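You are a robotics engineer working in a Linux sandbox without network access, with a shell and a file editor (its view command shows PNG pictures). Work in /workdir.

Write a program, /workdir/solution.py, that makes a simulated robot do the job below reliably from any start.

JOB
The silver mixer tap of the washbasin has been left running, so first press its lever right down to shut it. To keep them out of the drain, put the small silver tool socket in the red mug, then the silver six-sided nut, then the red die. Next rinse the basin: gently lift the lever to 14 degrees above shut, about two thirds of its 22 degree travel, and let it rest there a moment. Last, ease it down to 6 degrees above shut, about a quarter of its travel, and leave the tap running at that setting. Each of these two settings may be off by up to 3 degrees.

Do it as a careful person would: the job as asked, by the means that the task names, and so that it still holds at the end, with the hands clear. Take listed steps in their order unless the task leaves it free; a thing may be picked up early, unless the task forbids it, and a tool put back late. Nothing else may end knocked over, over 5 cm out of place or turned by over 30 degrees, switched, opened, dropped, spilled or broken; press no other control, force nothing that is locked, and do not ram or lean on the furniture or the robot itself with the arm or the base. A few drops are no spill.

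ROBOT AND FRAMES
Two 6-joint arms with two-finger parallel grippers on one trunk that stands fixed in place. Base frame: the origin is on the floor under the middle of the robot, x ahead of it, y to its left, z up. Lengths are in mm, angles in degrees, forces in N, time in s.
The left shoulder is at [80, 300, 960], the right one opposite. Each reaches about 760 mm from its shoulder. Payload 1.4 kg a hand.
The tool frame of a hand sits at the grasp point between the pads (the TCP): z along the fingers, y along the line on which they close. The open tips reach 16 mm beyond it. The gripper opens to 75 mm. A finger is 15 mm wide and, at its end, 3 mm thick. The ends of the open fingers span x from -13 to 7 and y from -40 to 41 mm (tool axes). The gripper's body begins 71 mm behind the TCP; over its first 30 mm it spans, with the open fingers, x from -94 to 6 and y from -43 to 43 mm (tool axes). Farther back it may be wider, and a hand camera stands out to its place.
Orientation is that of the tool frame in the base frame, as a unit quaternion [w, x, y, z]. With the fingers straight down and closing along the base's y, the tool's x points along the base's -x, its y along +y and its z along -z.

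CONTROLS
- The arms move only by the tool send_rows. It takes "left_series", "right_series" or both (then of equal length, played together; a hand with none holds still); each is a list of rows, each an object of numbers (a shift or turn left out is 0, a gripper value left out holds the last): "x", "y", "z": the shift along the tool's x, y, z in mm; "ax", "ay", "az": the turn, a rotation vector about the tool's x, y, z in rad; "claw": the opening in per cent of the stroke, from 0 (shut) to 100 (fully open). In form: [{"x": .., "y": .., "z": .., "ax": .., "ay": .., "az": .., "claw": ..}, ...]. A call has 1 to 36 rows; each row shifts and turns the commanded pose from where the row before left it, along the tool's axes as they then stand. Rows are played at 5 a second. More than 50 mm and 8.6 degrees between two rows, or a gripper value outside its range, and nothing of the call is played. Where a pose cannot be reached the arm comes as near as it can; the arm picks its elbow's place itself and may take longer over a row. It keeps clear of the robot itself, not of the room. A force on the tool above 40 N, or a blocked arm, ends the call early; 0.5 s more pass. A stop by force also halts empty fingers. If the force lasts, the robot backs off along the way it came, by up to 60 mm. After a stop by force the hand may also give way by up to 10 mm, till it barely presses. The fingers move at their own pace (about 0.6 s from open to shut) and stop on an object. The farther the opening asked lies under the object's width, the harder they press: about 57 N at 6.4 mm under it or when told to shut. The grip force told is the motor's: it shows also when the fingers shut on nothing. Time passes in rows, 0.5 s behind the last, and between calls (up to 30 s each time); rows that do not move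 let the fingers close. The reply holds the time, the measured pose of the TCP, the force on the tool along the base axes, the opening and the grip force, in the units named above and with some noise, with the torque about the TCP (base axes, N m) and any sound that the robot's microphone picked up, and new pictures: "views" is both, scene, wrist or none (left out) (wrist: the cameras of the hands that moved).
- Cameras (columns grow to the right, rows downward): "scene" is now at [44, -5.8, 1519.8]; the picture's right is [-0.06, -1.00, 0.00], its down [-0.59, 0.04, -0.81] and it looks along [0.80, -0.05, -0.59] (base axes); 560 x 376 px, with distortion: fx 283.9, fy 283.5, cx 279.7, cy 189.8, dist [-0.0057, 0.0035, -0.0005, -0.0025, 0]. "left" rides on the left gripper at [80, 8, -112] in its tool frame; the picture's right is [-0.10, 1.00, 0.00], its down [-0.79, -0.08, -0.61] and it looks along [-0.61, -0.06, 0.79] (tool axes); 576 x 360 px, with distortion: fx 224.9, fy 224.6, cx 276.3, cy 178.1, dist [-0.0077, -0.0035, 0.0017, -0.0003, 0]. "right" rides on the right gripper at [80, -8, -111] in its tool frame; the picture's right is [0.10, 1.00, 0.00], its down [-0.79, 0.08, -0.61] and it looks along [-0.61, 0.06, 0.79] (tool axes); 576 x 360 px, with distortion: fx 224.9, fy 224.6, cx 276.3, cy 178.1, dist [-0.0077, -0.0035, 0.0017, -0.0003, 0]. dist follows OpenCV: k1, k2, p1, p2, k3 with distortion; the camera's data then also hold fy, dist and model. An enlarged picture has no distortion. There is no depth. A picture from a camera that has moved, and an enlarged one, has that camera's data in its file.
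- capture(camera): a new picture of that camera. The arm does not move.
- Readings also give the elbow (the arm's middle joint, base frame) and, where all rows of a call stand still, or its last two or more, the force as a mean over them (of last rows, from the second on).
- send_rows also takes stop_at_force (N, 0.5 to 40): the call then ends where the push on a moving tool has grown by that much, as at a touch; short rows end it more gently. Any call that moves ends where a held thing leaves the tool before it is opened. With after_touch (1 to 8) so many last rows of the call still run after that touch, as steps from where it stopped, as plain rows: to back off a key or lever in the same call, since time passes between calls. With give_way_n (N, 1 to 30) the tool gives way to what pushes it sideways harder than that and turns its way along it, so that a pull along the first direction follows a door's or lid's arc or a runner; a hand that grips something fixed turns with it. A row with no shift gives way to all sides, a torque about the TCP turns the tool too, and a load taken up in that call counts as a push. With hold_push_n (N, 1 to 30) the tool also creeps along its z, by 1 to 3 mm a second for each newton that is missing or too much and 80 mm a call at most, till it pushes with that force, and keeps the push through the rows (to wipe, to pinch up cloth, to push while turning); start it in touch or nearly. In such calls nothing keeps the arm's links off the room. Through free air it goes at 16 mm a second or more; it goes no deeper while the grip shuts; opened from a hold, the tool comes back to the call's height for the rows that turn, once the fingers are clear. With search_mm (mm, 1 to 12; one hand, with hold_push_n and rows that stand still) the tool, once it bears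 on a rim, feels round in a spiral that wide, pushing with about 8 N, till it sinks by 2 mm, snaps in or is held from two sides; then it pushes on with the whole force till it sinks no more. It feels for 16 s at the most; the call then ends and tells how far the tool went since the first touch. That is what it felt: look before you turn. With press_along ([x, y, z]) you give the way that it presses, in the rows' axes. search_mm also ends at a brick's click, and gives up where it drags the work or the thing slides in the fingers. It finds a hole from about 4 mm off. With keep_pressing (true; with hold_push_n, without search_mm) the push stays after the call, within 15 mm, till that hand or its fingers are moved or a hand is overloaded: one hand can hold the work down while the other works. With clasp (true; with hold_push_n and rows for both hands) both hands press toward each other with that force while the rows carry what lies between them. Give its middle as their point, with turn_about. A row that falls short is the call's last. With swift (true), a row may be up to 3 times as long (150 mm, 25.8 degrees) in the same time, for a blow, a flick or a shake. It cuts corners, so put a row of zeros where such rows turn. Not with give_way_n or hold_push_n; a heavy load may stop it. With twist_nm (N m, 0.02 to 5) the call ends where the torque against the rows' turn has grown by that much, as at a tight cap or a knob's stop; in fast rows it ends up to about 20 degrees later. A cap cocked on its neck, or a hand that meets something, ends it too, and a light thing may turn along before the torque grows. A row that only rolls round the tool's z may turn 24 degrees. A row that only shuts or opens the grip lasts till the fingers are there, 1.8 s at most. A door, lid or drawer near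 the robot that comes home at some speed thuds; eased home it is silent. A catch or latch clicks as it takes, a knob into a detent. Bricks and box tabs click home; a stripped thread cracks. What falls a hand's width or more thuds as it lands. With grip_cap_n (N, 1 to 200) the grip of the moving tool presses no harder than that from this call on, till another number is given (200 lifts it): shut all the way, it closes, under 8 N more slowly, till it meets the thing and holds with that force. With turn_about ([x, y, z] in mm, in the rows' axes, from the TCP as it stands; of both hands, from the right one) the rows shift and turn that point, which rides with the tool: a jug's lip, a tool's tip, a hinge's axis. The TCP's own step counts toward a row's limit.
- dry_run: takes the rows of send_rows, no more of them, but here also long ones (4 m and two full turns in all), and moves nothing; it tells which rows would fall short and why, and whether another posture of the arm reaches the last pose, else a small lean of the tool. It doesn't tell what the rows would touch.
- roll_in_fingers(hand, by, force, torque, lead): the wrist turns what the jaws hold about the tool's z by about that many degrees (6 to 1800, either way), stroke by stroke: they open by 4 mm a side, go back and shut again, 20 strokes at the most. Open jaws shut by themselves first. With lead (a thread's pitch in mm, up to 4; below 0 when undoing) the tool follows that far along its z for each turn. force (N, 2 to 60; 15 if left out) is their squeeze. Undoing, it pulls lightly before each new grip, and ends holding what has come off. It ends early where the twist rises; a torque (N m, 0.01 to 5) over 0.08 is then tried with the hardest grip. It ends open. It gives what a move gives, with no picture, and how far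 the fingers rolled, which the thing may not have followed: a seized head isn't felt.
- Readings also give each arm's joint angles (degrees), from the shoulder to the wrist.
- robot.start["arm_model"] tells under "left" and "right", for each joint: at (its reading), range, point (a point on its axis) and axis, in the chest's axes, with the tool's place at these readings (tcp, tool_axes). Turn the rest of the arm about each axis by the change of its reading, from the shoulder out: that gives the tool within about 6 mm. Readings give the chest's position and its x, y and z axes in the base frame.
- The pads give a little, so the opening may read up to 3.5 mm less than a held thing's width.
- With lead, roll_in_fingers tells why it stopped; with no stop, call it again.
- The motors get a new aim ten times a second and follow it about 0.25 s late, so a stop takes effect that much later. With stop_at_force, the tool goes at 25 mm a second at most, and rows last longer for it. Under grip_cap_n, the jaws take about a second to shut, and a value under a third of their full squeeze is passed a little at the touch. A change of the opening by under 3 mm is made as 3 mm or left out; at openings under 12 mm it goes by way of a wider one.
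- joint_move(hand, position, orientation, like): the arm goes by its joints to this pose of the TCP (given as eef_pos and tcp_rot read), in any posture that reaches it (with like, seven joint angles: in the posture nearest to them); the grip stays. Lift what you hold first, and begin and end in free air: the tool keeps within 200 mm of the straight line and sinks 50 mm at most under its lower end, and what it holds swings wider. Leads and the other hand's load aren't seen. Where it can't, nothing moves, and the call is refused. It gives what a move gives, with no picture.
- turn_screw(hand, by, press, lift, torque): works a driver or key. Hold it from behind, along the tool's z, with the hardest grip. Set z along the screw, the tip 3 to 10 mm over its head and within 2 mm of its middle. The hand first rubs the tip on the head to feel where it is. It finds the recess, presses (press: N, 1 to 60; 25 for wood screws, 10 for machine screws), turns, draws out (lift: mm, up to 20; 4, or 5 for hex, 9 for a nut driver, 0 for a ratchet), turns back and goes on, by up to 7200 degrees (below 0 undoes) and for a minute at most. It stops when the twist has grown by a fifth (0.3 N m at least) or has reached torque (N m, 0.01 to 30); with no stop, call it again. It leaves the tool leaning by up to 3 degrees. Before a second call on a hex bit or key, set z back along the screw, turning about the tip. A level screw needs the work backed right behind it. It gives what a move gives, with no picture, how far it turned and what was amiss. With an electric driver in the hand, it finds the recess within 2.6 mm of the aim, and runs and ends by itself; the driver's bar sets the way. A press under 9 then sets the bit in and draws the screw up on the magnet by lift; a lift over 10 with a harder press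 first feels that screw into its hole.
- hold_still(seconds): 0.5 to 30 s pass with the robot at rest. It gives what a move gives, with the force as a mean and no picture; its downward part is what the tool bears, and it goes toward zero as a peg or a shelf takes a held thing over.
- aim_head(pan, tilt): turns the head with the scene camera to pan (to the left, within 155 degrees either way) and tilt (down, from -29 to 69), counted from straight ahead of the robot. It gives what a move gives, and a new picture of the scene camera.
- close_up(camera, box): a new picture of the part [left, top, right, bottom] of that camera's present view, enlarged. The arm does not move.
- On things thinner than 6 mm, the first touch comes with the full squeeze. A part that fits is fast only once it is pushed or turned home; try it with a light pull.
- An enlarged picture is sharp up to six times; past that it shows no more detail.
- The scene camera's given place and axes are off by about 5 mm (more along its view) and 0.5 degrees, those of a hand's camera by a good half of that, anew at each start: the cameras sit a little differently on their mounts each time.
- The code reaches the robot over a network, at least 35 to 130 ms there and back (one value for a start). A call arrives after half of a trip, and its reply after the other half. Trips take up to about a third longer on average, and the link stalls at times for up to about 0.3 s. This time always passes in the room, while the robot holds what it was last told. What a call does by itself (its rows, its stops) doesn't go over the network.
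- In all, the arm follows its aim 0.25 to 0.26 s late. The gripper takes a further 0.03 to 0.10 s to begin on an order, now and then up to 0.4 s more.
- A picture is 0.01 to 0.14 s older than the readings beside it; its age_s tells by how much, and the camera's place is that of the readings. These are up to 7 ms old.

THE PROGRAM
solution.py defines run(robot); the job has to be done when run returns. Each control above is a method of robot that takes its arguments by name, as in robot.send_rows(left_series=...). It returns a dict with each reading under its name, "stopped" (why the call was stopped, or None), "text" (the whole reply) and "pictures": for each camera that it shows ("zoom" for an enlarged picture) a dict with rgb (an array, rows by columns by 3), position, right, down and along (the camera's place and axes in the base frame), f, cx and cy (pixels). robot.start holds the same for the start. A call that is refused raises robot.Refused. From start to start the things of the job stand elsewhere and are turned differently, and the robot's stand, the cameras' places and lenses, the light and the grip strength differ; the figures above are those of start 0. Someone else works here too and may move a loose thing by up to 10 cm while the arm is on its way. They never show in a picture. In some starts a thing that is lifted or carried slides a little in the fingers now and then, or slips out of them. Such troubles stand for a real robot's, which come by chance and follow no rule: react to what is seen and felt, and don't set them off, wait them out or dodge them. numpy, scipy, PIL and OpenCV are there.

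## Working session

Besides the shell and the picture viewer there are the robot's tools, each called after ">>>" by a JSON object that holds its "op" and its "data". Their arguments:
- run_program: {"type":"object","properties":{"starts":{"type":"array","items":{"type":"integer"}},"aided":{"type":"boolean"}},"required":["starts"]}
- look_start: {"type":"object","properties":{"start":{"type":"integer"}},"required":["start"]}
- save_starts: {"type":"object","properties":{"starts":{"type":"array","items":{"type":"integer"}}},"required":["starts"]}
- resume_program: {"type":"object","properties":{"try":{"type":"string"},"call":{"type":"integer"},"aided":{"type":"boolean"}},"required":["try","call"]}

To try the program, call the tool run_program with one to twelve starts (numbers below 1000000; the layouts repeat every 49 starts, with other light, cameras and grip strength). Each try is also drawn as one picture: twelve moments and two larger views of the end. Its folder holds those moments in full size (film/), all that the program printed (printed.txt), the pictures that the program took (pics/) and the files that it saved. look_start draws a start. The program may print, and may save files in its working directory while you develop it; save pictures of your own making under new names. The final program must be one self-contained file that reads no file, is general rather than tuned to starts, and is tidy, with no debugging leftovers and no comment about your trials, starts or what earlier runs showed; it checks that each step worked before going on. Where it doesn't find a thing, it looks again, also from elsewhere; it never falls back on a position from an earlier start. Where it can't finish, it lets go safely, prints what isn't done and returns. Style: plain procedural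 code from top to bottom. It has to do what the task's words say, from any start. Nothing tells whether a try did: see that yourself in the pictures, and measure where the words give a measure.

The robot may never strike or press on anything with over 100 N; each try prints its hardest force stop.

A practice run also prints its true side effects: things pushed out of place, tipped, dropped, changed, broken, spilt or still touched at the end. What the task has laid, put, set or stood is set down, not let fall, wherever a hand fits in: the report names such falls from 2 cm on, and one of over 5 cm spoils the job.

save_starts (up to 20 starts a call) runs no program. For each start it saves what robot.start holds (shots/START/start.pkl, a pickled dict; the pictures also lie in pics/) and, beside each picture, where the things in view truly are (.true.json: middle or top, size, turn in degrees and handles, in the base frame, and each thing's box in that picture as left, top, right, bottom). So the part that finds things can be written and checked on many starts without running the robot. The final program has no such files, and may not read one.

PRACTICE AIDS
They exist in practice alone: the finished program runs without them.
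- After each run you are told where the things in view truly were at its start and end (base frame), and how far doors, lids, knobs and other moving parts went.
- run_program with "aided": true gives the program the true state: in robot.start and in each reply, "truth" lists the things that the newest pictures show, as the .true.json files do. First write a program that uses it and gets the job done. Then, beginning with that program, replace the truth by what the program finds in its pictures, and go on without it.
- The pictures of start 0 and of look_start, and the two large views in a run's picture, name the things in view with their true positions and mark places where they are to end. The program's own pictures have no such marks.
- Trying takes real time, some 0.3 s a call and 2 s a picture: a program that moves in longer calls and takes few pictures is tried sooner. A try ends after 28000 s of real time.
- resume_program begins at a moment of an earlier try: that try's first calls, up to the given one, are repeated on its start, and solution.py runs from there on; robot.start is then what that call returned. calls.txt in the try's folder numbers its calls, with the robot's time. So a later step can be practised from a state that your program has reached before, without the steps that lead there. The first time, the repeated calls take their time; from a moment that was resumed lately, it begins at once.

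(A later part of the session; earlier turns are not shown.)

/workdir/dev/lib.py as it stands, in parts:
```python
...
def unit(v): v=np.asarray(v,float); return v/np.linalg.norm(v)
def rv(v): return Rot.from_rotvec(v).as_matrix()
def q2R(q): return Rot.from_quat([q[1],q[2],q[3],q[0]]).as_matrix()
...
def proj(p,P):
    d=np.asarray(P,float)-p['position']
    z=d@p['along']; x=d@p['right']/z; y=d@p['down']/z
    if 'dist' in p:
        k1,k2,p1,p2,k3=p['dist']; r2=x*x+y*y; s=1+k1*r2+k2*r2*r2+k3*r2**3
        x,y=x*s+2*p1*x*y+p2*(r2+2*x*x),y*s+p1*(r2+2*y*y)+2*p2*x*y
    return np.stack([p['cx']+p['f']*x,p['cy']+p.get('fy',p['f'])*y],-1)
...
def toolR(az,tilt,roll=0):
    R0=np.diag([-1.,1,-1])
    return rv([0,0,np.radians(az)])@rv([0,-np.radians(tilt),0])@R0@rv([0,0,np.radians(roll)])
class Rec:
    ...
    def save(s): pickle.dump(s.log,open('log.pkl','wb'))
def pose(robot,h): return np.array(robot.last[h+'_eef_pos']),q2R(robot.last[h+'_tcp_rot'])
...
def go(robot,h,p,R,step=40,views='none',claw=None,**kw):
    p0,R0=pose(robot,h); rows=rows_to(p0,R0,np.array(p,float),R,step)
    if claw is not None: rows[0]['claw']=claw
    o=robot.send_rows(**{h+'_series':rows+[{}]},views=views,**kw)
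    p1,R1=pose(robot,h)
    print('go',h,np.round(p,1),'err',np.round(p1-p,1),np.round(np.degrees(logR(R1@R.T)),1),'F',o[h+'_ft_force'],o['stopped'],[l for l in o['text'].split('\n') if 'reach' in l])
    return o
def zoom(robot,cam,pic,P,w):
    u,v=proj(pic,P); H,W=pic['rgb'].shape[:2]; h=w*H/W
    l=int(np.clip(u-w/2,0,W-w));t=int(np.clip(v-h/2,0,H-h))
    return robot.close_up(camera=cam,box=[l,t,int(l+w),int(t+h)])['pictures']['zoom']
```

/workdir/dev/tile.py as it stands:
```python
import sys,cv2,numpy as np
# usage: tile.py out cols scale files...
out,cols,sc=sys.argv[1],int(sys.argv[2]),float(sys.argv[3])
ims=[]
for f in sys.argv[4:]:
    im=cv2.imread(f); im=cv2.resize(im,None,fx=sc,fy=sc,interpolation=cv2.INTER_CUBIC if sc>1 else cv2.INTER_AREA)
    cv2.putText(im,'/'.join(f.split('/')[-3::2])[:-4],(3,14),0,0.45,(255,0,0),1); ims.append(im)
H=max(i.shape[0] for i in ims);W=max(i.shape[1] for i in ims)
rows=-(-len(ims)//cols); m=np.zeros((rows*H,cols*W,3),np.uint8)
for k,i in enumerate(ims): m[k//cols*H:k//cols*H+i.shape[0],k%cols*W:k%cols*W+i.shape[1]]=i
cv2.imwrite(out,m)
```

View /workdir/dev/t.png

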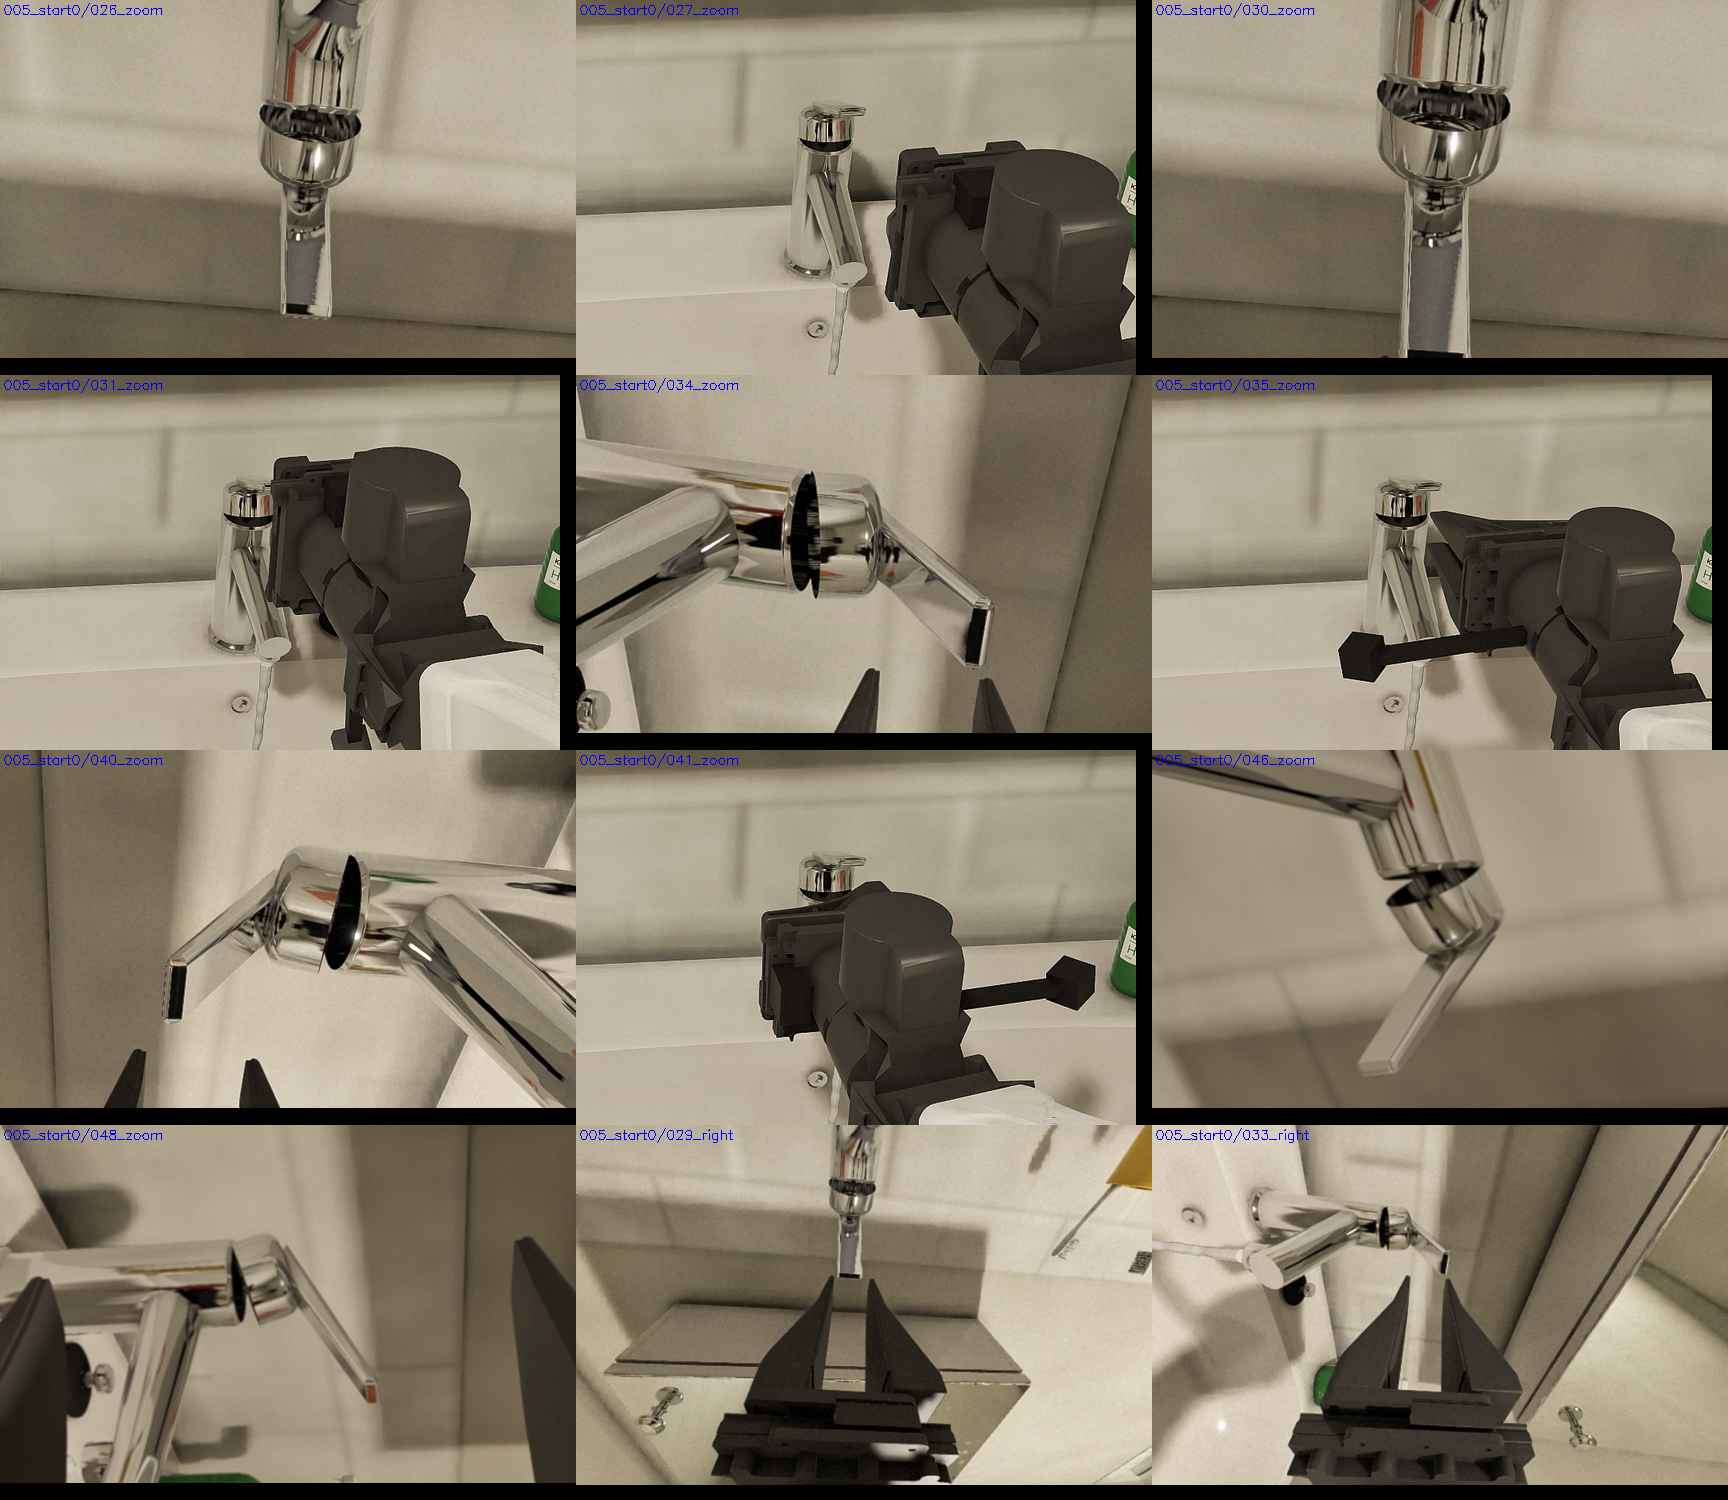

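```bash
cd /workdir; cat > dev/e2.py <<'E'
def run(robot):
    robot=Rec(robot)
    try: main(robot)
    finally: robot.save()
def main(robot):
    go(robot,'left',[380,300,1000],toolR(0,30))
    go(robot,'right',[380,-300,1000],toolR(0,30))
    P=np.array([520,60,1150.])
    o=robot.aim_head(pan=10,tilt=38)
    C=o['pictures']['scene']['position']
    v=unit(P-C); z=unit(np.cross([0,0,1],v))*-1
    z=unit(np.array([0.55,-0.75,0.0])); 
    P=np.array([560,-20,1090.]); v=unit(P-C)
    z=unit(np.array([0.4,-0.9,0.2])); z=unit(z-(z@v)*v)
    x=v; R0=np.array([x,np.cross(z,x),z]).T
    print(R0)
    go(robot,'left',[500,150,1100],toolR(-30,80))
    for roll,claw in ((0,22),(90,22),(-90,22),(-90,100),(0,100),(45,22),(-45,22)):
        R=R0@rv([0,0,np.radians(roll)])
        Pp=P+44*(R[:,0]-R0[:,0])
        go(robot,'left',Pp,R,claw=claw)
        o=go(robot,'left',Pp,R,views='both')
        zoom(robot,'scene',o['pictures']['scene'],Pp+R@[-30,0,-45],120)
E
cat dev/lib.py dev/e2.py > solution.py
```

```text
(no output)
```

>>> {"op": "run_program", "data": {"starts": [0], "aided": true}}

```text
start 0: the program ran to its end; ended at 33 s after 25 calls; force stops 0; side effects: none; picture: runs/006_start0/film.png
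truly, at the start (base frame, mm): tap lever middle [859.0, -200.0, 1001.0], turned to 20.0 degrees (shut 0.0, open 22.0); socket middle [499.0, 25.0, 863.0], turned -17.0 degrees; mug middle [540.0, 151.0, 898.0], turned 91.0 degrees; nut middle [514.0, -100.0, 854.0], turned -92.0 degrees; dice middle [507.0, 61.0, 858.0], turned 157.0 degrees
truly, at the end (base frame, mm): tap lever middle [859.0, -200.0, 1001.0], turned to 20.0 degrees (shut 0.0, open 22.0); socket middle [499.0, 25.0, 863.0], turned -17.0 degrees; mug middle [540.0, 151.0, 898.0], turned 91.0 degrees; nut middle [514.0, -100.0, 854.0], turned -92.0 degrees; dice middle [507.0, 61.0, 858.0], turned 157.0 degrees; toothbrush middle [856.0, 143.0, 948.0], turned 120.0 degrees; toothbrush middle [876.0, 98.0, 948.0], turned -64.0 degrees; guest towel middle [523.0, -672.0, 1114.0], its own corners [[451.0, -684.0, 987.0], [610.0, -686.0, 993.0], [590.0, -659.0, 991.0], [431.0, -663.0, 1000.0]], 7% lying open; plastic cup middle [865.0, 120.0, 900.0], turned -89.0 degrees
truly, parts that move: tap lever turns from 0 (shut) to 22 (open) degrees: 20 at the start, 20 to 20 on the way, 20 at the end
go left [ 380  300 1000] err [ 0.  -0.7 -1. ] [-0.2  0.3 -0.5] F [2.1, -0.4, 0.9] None []
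go right [ 380 -300 1000] err [ 2.1  0.  -0.7] [0.  0.3 0. ] F [3.0, -0.8, 1.7] None []
[[ 0.77041259  0.59497302  0.22906667]
 [-0.05234226  0.41710859 -0.90734818]
 [-0.63539336  0.6870426   0.35248794]]
go left [ 500  150 1100] err [-1.2  3.4  5.5] [-0.  -0.5  1.1] F [0.5, 0.9, 2.1] None []
go left [ 560.  -20. 1090.] err [-0.3  0.2 -4.1] [ 0.3  0.9 -0.2] F [-7.1, 3.1, 2.1] None []
go left [ 560.  -20. 1090.] err [-0.2 -0.3 -0.1] [ 0.  -0.2 -0.1] F [-3.3, 2.0, 0.6] None []
go left [5.5230e+02 7.0000e-01 1.1482e+03] err [-4.5 -3.6  4.7] [-0.4 -0.8 -0.5] F [-3.0, 0.1, 0.5] None []
go left [5.5230e+02 7.0000e-01 1.1482e+03] err [ 0.4  0.2 -0.5] [-0. -0.  0.] F [-4.0, 0.5, 1.5] None []
go left [ 499.9  -36.  1087.7] err [52.6 35.8 54.5] [-39.8 157.3 -61. ] F [-1.7, 0.4, 0.7] None ['left hand out of reach, approached as far as the arm can: row 2 (row 2: joint 6 at its end (1 is at the shoulder); short by 5.0 mm and 8.0 degrees)']
go left [ 499.9  -36.  1087.7] err [52.8 37.1 54.3] [-39.2 157.2 -61.1] F [-5.2, 2.0, 0.9] None ['left hand out of reach, approached as far as the arm can: row 1 (row 1: joint 6 at its end (1 is at the shoulder); short by 3.0 mm and 7.0 degrees)']
go left [ 499.9  -36.  1087.7] err [52.3 38.1 55.5] [-38.3 155.9 -61.5] F [-1.7, -0.7, 0.5] None ['left hand out of reach, approached as far as the arm can: row 1 (row 1: joint 6 at its end (1 is at the shoulder); short by 4.0 mm and 7.0 degrees)']
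go left [ 499.9  -36.  1087.7] err [52.1 38.  54.1] [-38.1 155.4 -61.8] F [-6.5, 1.7, 1.8] None ['left hand out of reach, approached as far as the arm can: row 1 (row 1: joint 6 at its end (1 is at the shoulder); short by 4.0 mm and 7.0 degrees)']
go left [ 560.  -20. 1090.] err [ 1.1  1.1 -1.4] [-0.1 -0.6  0.2] F [-3.3, 0.3, 0.9] None []
go left [ 560.  -20. 1090.] err [ 1.8  0.  -5.4] [0.4 0.6 0.1] F [0.4, -0.5, -1.5] None []
go left [ 568.6   -6.3 1119.6] err [-0.2  0.2 -3.3] [-0.   0.9 -0.3] F [-1.4, 0.2, -2.6] None []
go left [ 568.6   -6.3 1119.6] err [-0.3  0.3 -1.2] [ 0.  -0.1  0.1] F [-1.7, 1.2, -1.8] None []
go left [ 531.6  -32.3 1076.8] err [-1.1 -0.4  9.8] [-0.2 -1.7  0.1] F [-3.3, 1.0, 0.2] None []
go left [ 531.6  -32.3 1076.8] err [-0.7 -0.5  6.7] [-0.2 -0.8 -0.1] F [-0.7, -0.6, 1.2] None []
```

```bash
cd /workdir; d=$(ls -d runs/* | tail -n 1); python3 dev/tile.py dev/t.png 3 1 $(ls $d/pics/*_zoom.png)
```

```text
(no output)
```

View /workdir/dev/t.png

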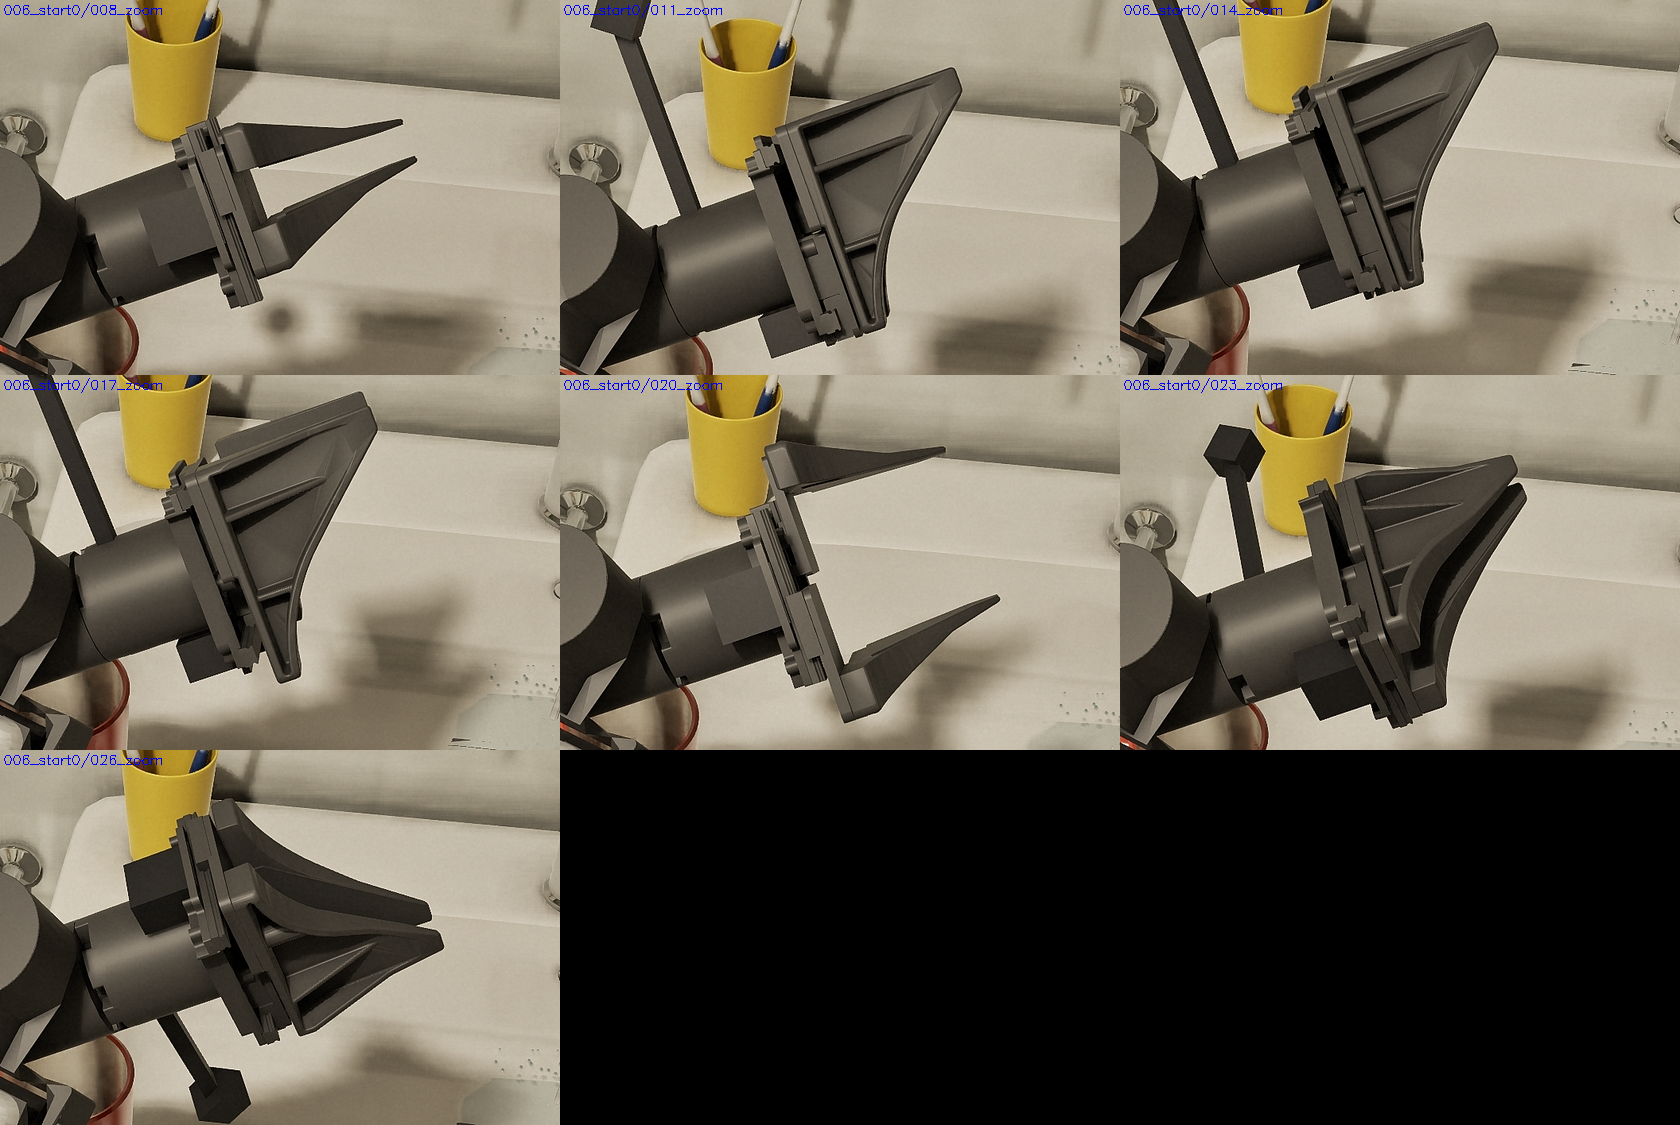

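```bash
cd /workdir; cat > dev/rect.py <<'E'
import sys; sys.path.insert(0,'dev')
from lib import *
L=pickle.load(open('runs/006_start0/log.pkl','rb'))
last={};out=[]
for n,k,o in L:
    last.update(o)
    if n=='close_up': out.append((np.array(last['left_eef_pos']),q2R(last['left_tcp_rot']),o['pictures']['zoom'],last['left_gripper_width']))
ims=[]
S=5
for idx,plane,off in ((1,'x',-12),(0,'y',-5)):
    p,R,z,w=out[idx]; print(w)
    zz=np.arange(-110,40,1/S); aa=np.arange(-115,35,1/S) if plane=='x' else np.arange(-75,75,1/S)
    A,Z=np.meshgrid(aa,zz)
    Pt=np.stack([A,0*A+off,Z],-1) if plane=='x' else np.stack([0*A+off,A,Z],-1)
    uv=proj(z,p+Pt@R.T).astype(np.float32)
    im=cv2.remap(z['rgb'],uv[...,0],uv[...,1],cv2.INTER_CUBIC)
    im=(255*(im/255.)**0.6).astype(np.uint8)
    for v in range(-110,80,10):
        x=int((v-aa[0])*S); y=int((v-zz[0])*S)
        cv2.line(im,(x,0),(x,im.shape[0]),(0,0,255) if v else (255,0,0),1); cv2.line(im,(0,y),(im.shape[1],y),(0,0,255) if v else (255,0,0),1)
        cv2.putText(im,str(v),(x+2,12),0,0.4,(255,255,0),1);cv2.putText(im,str(v),(2,y-2),0,0.4,(255,255,0),1)
    ims.append(im)
cv2.imwrite('dev/t.png',np.hstack(ims)[...,::-1])
E
python3 dev/rect.py
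```

```text
16.4
16.4
```

View /workdir/dev/t.png

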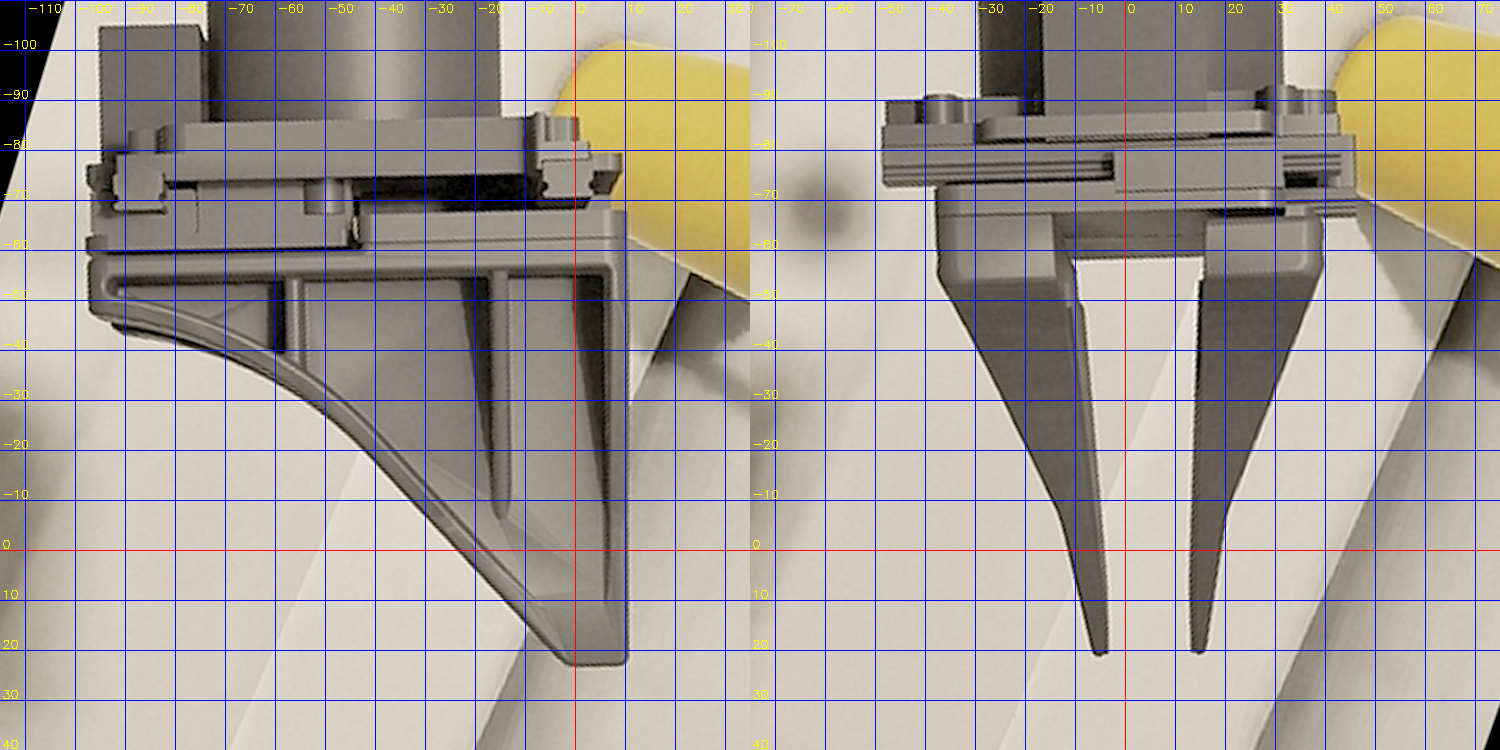

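```bash
cd /workdir; cat > dev/e3.py <<'E'
def run(robot):
    robot=Rec(robot)
    try: main(robot)
    finally: robot.save()
def main(robot):
    T={t['name']:t for t in robot.start['truth']}
    h='left'
    M=np.array(T['mug']['centre'])
    go(robot,h,[380,300,1000],toolR(0,25))
    go(robot,h,[400,100,1000],toolR(-25,25))
    for name,per,rel in (('socket',1,985),('nut',60,945),('dice',90,918)):
        C=np.array(T[name]['centre'])
        az0=np.degrees(np.arctan2(C[1]-300,C[0]-60))
        yaw=T[name]['yaw']
        az=az0+((yaw-az0+per/2)%per-per/2)
        tilt={'socket':25,'nut':40,'dice':25}[name]
        R=toolR(az,tilt)
        G=np.array([2,0,13.])
        go(robot,h,np.r_[C[:2],960]-R@G,R,claw=55)
        for z in (920,885):
            P=np.r_[C[:2],z]-R@G
            go(robot,h,P,R); o=go(robot,h,P,R,views='both')
            zoom(robot,h,o['pictures'][h],C,160)
        zoom(robot,'scene',o['pictures']['scene'],C,120)
        P=np.r_[C[:2],865]-R@G
        go(robot,h,P,R)
        for i in range(9 if name!='socket' else 0):
            d=R.T@[0,0,-2.5]
            o=robot.send_rows(left_series=[dict(x=d[0],y=d[1],z=d[2]),{},{}])
            p,Rm=pose(robot,h); print(np.round(p+Rm@G,1),o['left_ft_force'],o.get('left_mean force'),o['left_wrist_torque'])
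        o=robot.send_rows(left_series=[dict(claw=0)],grip_cap_n=25,views='both')
        print(name,o['left_gripper_width'],o['left_grasp_force'])
        zoom(robot,h,o['pictures'][h],C,160)
        p,_=pose(robot,h)
        o=go(robot,h,np.r_[p[:2],1000],R,views='both')
        zoom(robot,h,o['pictures'][h],pose(robot,h)[0]+R@G,160)
        print(name,o['left_gripper_width'],o['left_grasp_force'])
        R=toolR(-17,25)
        P=np.r_[M[:2],985]-R@G
        go(robot,h,P,R); o=go(robot,h,P,R,views='both')
        if rel<985:
            P=np.r_[M[:2],rel]-R@G
            o=go(robot,h,P,R,views='both',stop_at_force=12)
        print([t for t in o['truth'] if t['name']==name])
        o=robot.send_rows(left_series=[dict(claw=30)],views='both'); print(o['text'])
        go(robot,h,np.r_[M[:2],990]-R@G,R,views='both')
E
cat dev/lib.py dev/e3.py > solution.py
```

```text
(no output)
```

>>> {"op": "run_program", "data": {"starts": [0], "aided": true}}

```text
start 0: the program ran to its end; ended at 82 s after 73 calls; force stops 0; side effects: none; picture: runs/007_start0/film.png
truly, at the start (base frame, mm): tap lever middle [859.0, -200.0, 1001.0], turned to 20.0 degrees (shut 0.0, open 22.0); socket middle [499.0, 25.0, 863.0], turned -17.0 degrees; mug middle [540.0, 151.0, 898.0], turned 91.0 degrees; nut middle [514.0, -100.0, 854.0], turned -92.0 degrees; dice middle [507.0, 61.0, 858.0], turned 157.0 degrees
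truly, at the end (base frame, mm): tap lever middle [859.0, -200.0, 1001.0], turned to 20.0 degrees (shut 0.0, open 22.0); mug middle [540.0, 153.0, 898.0], turned 92.0 degrees; dice middle [561.0, 148.0, 864.0], turned 29.0 degrees; toothbrush middle [856.0, 143.0, 948.0], turned 120.0 degrees; plastic cup middle [865.0, 120.0, 900.0], turned -89.0 degrees; toothbrush middle [876.0, 98.0, 948.0], turned -64.0 degrees
truly, parts that move: tap lever turns from 0 (shut) to 22 (open) degrees: 20 at the start, 20 to 20 on the way, 20 at the end; left vanity unit door turns from 0 (shut) to 108 (open) degrees: 0 at the start, 0 to 0 on the way, 0 at the end
[4.3, -1.6, 1.1] None []
go left [503.6  62.4 897.6] err [-0.4 -0.9  4.4] [ 0.1 -0.2  0.1] F [5.3, -1.8, 0.8] None []
go left [503.6  62.4 897.6] err [ 0.1 -0.8  0.5] [-0.1 -0.3  0.2] F [3.7, -3.7, -0.2] None []
go left [503.6  62.4 877.6] err [ 2.8 -1.4  9.8] [-0.4 -1.   0.1] F [1.6, -0.6, 1.6] None []
[508.6  59.5 871.3] [-2.4, 2.1, 1.4] [1.73, -1.15, 1.85] [0.06, -0.03, 0.0]
[509.1  59.7 871.1] [-0.7, 0.5, 2.9] [-1.61, 0.79, 1.77] [0.12, -0.01, 0.03]
[510.3  59.5 869.8] [1.0, -1.1, 2.9] [2.19, -1.45, 3.18] [0.21, 0.02, 0.02]
[510.4  58.7 867.8] [0.8, -1.8, 3.0] [1.51, -1.08, 2.83] [0.18, 0.02, 0.03]
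[510.5  58.8 866.6] [0.2, -1.1, 2.5] [-0.08, -0.46, 2.93] [0.12, -0.06, 0.04]
[511.2  57.9 864.8] [-0.8, -0.5, 2.8] [-0.47, -0.47, 2.68] [0.15, -0.03, 0.06]
[510.7  58.2 859.5] [-2.4, 0.9, 1.8] [-2.25, 1.04, 2.1] [0.02, -0.02, 0.05]
[509.5  59.  856.6] [0.1, -0.2, 1.5] [0.49, -0.92, 2.33] [0.02, 0.04, 0.0]
[509.3  58.3 854.8] [1.4, 0.4, 2.9] [0.62, -0.27, 4.17] [-0.01, 0.1, 0.02]
dice 15.6 22.3
go left [ 505.7   58.5 1000. ] err [ 1.4  0.3 -9. ] [ 0.4  0.6 -0.1] F [-9.0, 6.4, -3.9] None []
dice 15.2 21.7
go left [536.5 152.1 997.6] err [ 1.7  1.  -8.5] [0.9 1.1 0.4] F [-4.8, 0.2, -2.6] None []
go left [536.5 152.1 997.6] err [-0.7 -0.5  3.5] [ 0.2 -0.3  0.1] F [5.3, -2.5, 2.5] None []
go left [536.5 152.1 930.6] err [ 1.9 -1.5  2.7] [-0.4 -0.9 -0. ] F [6.2, -3.0, 2.0] None []
[{'name': 'dice', 'centre': [538.0, 149.0, 923.0], 'size': [16.0, 16.0, 16.0], 'yaw': 162.0, 'tilt': 3, 'foot_top_z': [914.0, 931.0]}]
time_s: 80.2
left_eef_pos: [538.1, 148.8, 932.6]
left_tcp_rot: [0.222, 0.145, 0.963, -0.039]
left_ft_force: [5.4, -2.4, 2.9]
left_mean force: [6.87, -2.58, 2.18]
left_wrist_torque: [0.11, 0.04, 0.03]
left_gripper_width: 22.4
left_grasp_force: 0.1
left_joint angles: [17.3, 38.2, 0.0, 65.5, 50.2, 89.4, 0.3]
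left_elbow: [235.1, 245.2, 1167.7]
right_eef_pos: [397.0, -299.3, 884.7]
right_tcp_rot: [0.0, -0.003, 1.0, 0.003]
right_ft_force: [-0.4, -0.8, 1.2]
right_mean force: [0.1, -0.12, 0.0]
right_wrist_torque: [-0.02, 0.03, 0.01]
right_gripper_width: 75.2
right_grasp_force: 0.1
right_joint angles: [0.0, 26.7, 0.0, 93.3, 59.9, 89.6, -0.3]
right_elbow: [198.9, -300.0, 1195.9]
left joints allow a turn about the tool's z of: [120.0, -120.0]
chest position: [-0.1, -0.0, 960.1]
chest axes: [[1.0, 0.0, 0.0], [0.0, 1.0, 0.0], [0.0, 0.0, 1.0]]
head pan, tilt: [-3.7, 36.3]
go left [ 536.5  152.1 1002.6] err [-3.4  0.7  3. ] [ 0.1  0.1 -0.2] F [-9.5, 2.3, -4.5] None []
```

```bash
cd /workdir; d=$(ls -d runs/* | tail -n 1); cut -c1-200 $d/printed.txt | grep -v -e chest -e '^right' -e head -e elbow -e allow; python3 dev/tile.py dev/t.png 4 0.75 $(ls $d/pics/*_zoom.png)
```

```text
go left [ 380  300 1000] err [-0.4  0.6 -1.3] [ 0.   0.2 -0.2] F [0.9, -0.8, 0.3] None []
go left [ 400  100 1000] err [1.5 0.9 2.2] [-0.3 -0.5  0.2] F [-3.4, 3.3, -2.9] None []
go left [495.9  27.  972.6] err [ 1.4 -0.2  1.7] [-0.2 -0.   0.6] F [-6.6, 5.3, -3.5] None []
go left [495.9  27.  932.6] err [ -0.6   0.2 -12.7] [1.  1.3 0.2] F [8.2, -4.9, 0.9] None []
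go left [495.9  27.  932.6] err [-0.1 -1.   2.8] [-0.3 -0.3 -0.3] F [3.3, -1.8, 0.1] None []
go left [495.9  27.  897.6] err [-1.1  0.2  1.3] [-0.2 -0.3 -0.3] F [3.5, -2.2, 1.0] None []
go left [495.9  27.  897.6] err [-1.8  0.7  2.7] [-0.  -0.1 -0.2] F [-3.4, 1.4, -2.8] None []
go left [495.9  27.  877.6] err [ 3.  -2.1 12. ] [-0.7 -1.  -0.2] F [0.1, 0.4, 2.2] None []
socket 15.2 20.6
go left [ 497.8   25.3 1000. ] err [-1.3  1.9 -1.3] [-0.  -0.  -0.1] F [-7.0, 4.1, -4.4] None []
socket 15.2 20.8
go left [536.5 152.1 997.6] err [-0.2 -4.5 -6.7] [ 0.7  1.1 -0.2] F [6.0, -1.7, 1.2] None []
go left [536.5 152.1 997.6] err [-1.2  0.  -1.7] [-0.   0.2  0.3] F [5.8, -1.8, 1.7] None []
[{'name': 'socket', 'centre': [536.0, 150.0, 976.0], 'size': [17.0, 17.0, 26.0], 'yaw': 2.0, 'tilt': 2, 'foot_top_z': [962.0, 989.0]}]
time_s: 19.1
left_eef_pos: [535.3, 151.9, 995.9]
left_tcp_rot: [0.212, 0.142, 0.966, -0.033]
left_ft_force: [6.2, -3.0, 1.9]
left_mean force: [4.33, -2.02, 1.04]
left_wrist_torque: [0.05, 0.02, 0.03]
left_gripper_width: 22.0
left_grasp_force: 0.0
left_joint angles: [17.3, 42.0, 0.0, 44.1, 69.1, 90.1, 0.5]
heard: thud
go left [ 536.5  152.1 1002.6] err [0.6 0.5 5.1] [-0.3 -1.   0.3] F [-4.3, 1.6, -2.2] None []
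go left [508.2 -96.4 971.2] err [-1.   4.9  5.9] [-0.2 -0.1 -0.3] F [-10.9, 10.2, -5.0] None []
go left [508.2 -96.4 931.2] err [  1.7  -0.3 -13.1] [ 0.8  0.9 -0.2] F [1.9, -1.4, -0.3] None []
go left [508.2 -96.4 931.2] err [-0.  -0.2  1.8] [-0.  -0.1  0.1] F [0.3, 1.4, -1.7] None []
go left [508.2 -96.4 896.2] err [-0.8  0.6 -0. ] [ 0.1 -0.   0.2] F [6.1, -5.3, 0.6] None []
go left [508.2 -96.4 896.2] err [-0.6  0.8 -0.2] [ 0.1 -0.   0.2] F [0.5, -0.2, -1.4] None []
go left [508.2 -96.4 876.2] err [ 1.8 -2.2 11.9] [-1.1 -0.6 -0.2] F [2.3, -1.0, 1.8] None []
[ 515.1 -102.3  871.7] [-2.4, 1.8, 0.5] [2.19, -2.16, 1.67] [0.04, -0.02, 0.0]
[ 515.5 -102.6  871.9] [-2.1, 1.3, 1.0] [-1.7, 1.77, 0.87] [0.07, 0.07, -0.03]
[ 516.2 -103.9  872.3] [1.4, -0.9, 1.3] [2.14, -1.86, 1.54] [0.04, 0.03, 0.02]
[ 516.5 -104.4  871.8] [-0.6, 0.2, 1.5] [-0.02, 0.08, 1.77] [0.04, 0.04, 0.02]
[ 517.  -104.5  870.6] [0.3, 0.4, 1.7] [0.54, 0.02, 2.25] [0.06, 0.03, -0.05]
[ 517.4 -105.1  867.3] [-0.1, -0.1, 1.5] [0.31, 0.03, 1.92] [0.04, 0.08, -0.05]
[ 516.7 -104.4  863.3] [-0.7, 1.3, 1.3] [-0.24, 0.19, 1.66] [0.05, 0.06, 0.01]
[ 517.7 -104.5  861.3] [-1.8, 0.8, 2.1] [-2.33, 1.91, 1.46] [0.02, 0.06, -0.02]
[ 517.8 -104.6  859.7] [0.6, -1.0, 2.0] [0.83, -0.41, 1.86] [0.04, 0.03, -0.03]
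nut 15.2 20.6
go left [ 511.5 -100.4 1000. ] err [ -0.8   1.3 -30. ] [ 0.3  0.3 -0.2] F [-6.0, 6.4, -2.8] None ["left hand out of reach, approached as far as the arm can: row 4 (row 4: the arm can't take that pose 
nut 15.2 21.1
go left [536.5 152.1 997.6] err [-1.  -2.4 -8.5] [0.3 0.2 0.2] F [7.4, -2.1, 3.6] None []
go left [536.5 152.1 997.6] err [-1.7 -0.6  7.8] [-0.2 -0.6 -0.1] F [-4.9, 1.5, -2.8] None []
go left [536.5 152.1 957.6] err [-0.9 -0.7 33.5] [-0.1  0.3 -0.1] F [8.7, -2.9, 3.5] stopped in row 1 (left hand): the force on the tool changed by as much as was asked; the commanded pose now lies on
[{'name': 'nut', 'centre': [534.0, 150.0, 977.0], 'size': [19.0, 16.0, 8.0], 'yaw': -79.0, 'tilt': 17, 'foot_top_z': [970.0, 984.0]}]
time_s: 49.3
left_eef_pos: [536.3, 151.2, 986.9]
left_tcp_rot: [0.212, 0.145, 0.966, -0.032]
left_ft_force: [4.9, -2.2, 1.9]
left_mean force: [5.98, -2.36, 2.63]
left_wrist_torque: [-0.01, 0.03, 0.02]
left_gripper_width: 22.4
left_grasp_force: 0.1
left_joint angles: [17.3, 41.6, 0.0, 46.9, 66.9, 90.1, 0.2]
heard: thud
go left [ 536.5  152.1 1002.6] err [-0.4 -0.1 11.3] [-0.4 -1.3 -0. ] F [3.2, -2.3, 3.5] None []
go left [503.6  62.4 972.6] err [-0.1  3.4 -0.8] [-0.2  0.7 -0.5] F [-0.5, 1.1, 1.2] None []
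go left [503.6  62.4 932.6] err [  0.3   1.7 -10.5] [0.4 1.1 0.2] F [5.7, -3.0, 1.4] None []
go left [503.6  62.4 932.6] err [-0.2 -0.8 -0.9] [ 0.2 -0.1  0.1] F [4.3, -1.6, 1.1] None []
go left [503.6  62.4 897.6] err [-0.4 -0.9  4.4] [ 0.1 -0.2  0.1] F [5.3, -1.8, 0.8] None []
go left [503.6  62.4 897.6] err [ 0.1 -0.8  0.5] [-0.1 -0.3  0.2] F [3.7, -3.7, -0.2] None []
go left [503.6  62.4 877.6] err [ 2.8 -1.4  9.8] [-0.4 -1.   0.1] F [1.6, -0.6, 1.6] None []
[508.6  59.5 871.3] [-2.4, 2.1, 1.4] [1.73, -1.15, 1.85] [0.06, -0.03, 0.0]
[509.1  59.7 871.1] [-0.7, 0.5, 2.9] [-1.61, 0.79, 1.77] [0.12, -0.01, 0.03]
[510.3  59.5 869.8] [1.0, -1.1, 2.9] [2.19, -1.45, 3.18] [0.21, 0.02, 0.02]
[510.4  58.7 867.8] [0.8, -1.8, 3.0] [1.51, -1.08, 2.83] [0.18, 0.02, 0.03]
[510.5  58.8 866.6] [0.2, -1.1, 2.5] [-0.08, -0.46, 2.93] [0.12, -0.06, 0.04]
[511.2  57.9 864.8] [-0.8, -0.5, 2.8] [-0.47, -0.47, 2.68] [0.15, -0.03, 0.06]
[510.7  58.2 859.5] [-2.4, 0.9, 1.8] [-2.25, 1.04, 2.1] [0.02, -0.02, 0.05]
[509.5  59.  856.6] [0.1, -0.2, 1.5] [0.49, -0.92, 2.33] [0.02, 0.04, 0.0]
[509.3  58.3 854.8] [1.4, 0.4, 2.9] [0.62, -0.27, 4.17] [-0.01, 0.1, 0.02]
dice 15.6 22.3
go left [ 505.7   58.5 1000. ] err [ 1.4  0.3 -9. ] [ 0.4  0.6 -0.1] F [-9.0, 6.4, -3.9] None []
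dice 15.2 21.7
go left [536.5 152.1 997.6] err [ 1.7  1.  -8.5] [0.9 1.1 0.4] F [-4.8, 0.2, -2.6] None []
go left [536.5 152.1 997.6] err [-0.7 -0.5  3.5] [ 0.2 -0.3  0.1] F [5.3, -2.5, 2.5] None []
go left [536.5 152.1 930.6] err [ 1.9 -1.5  2.7] [-0.4 -0.9 -0. ] F [6.2, -3.0, 2.0] None []
[{'name': 'dice', 'centre': [538.0, 149.0, 923.0], 'size': [16.0, 16.0, 16.0], 'yaw': 162.0, 'tilt': 3, 'foot_top_z': [914.0, 931.0]}]
time_s: 80.2
left_eef_pos: [538.1, 148.8, 932.6]
left_tcp_rot: [0.222, 0.145, 0.963, -0.039]
left_ft_force: [5.4, -2.4, 2.9]
left_mean force: [6.87, -2.58, 2.18]
left_wrist_torque: [0.11, 0.04, 0.03]
left_gripper_width: 22.4
left_grasp_force: 0.1
left_joint angles: [17.3, 38.2, 0.0, 65.5, 50.2, 89.4, 0.3]
go left [ 536.5  152.1 1002.6] err [-3.4  0.7  3. ] [ 0.1  0.1 -0.2] F [-9.5, 2.3, -4.5] None []
```

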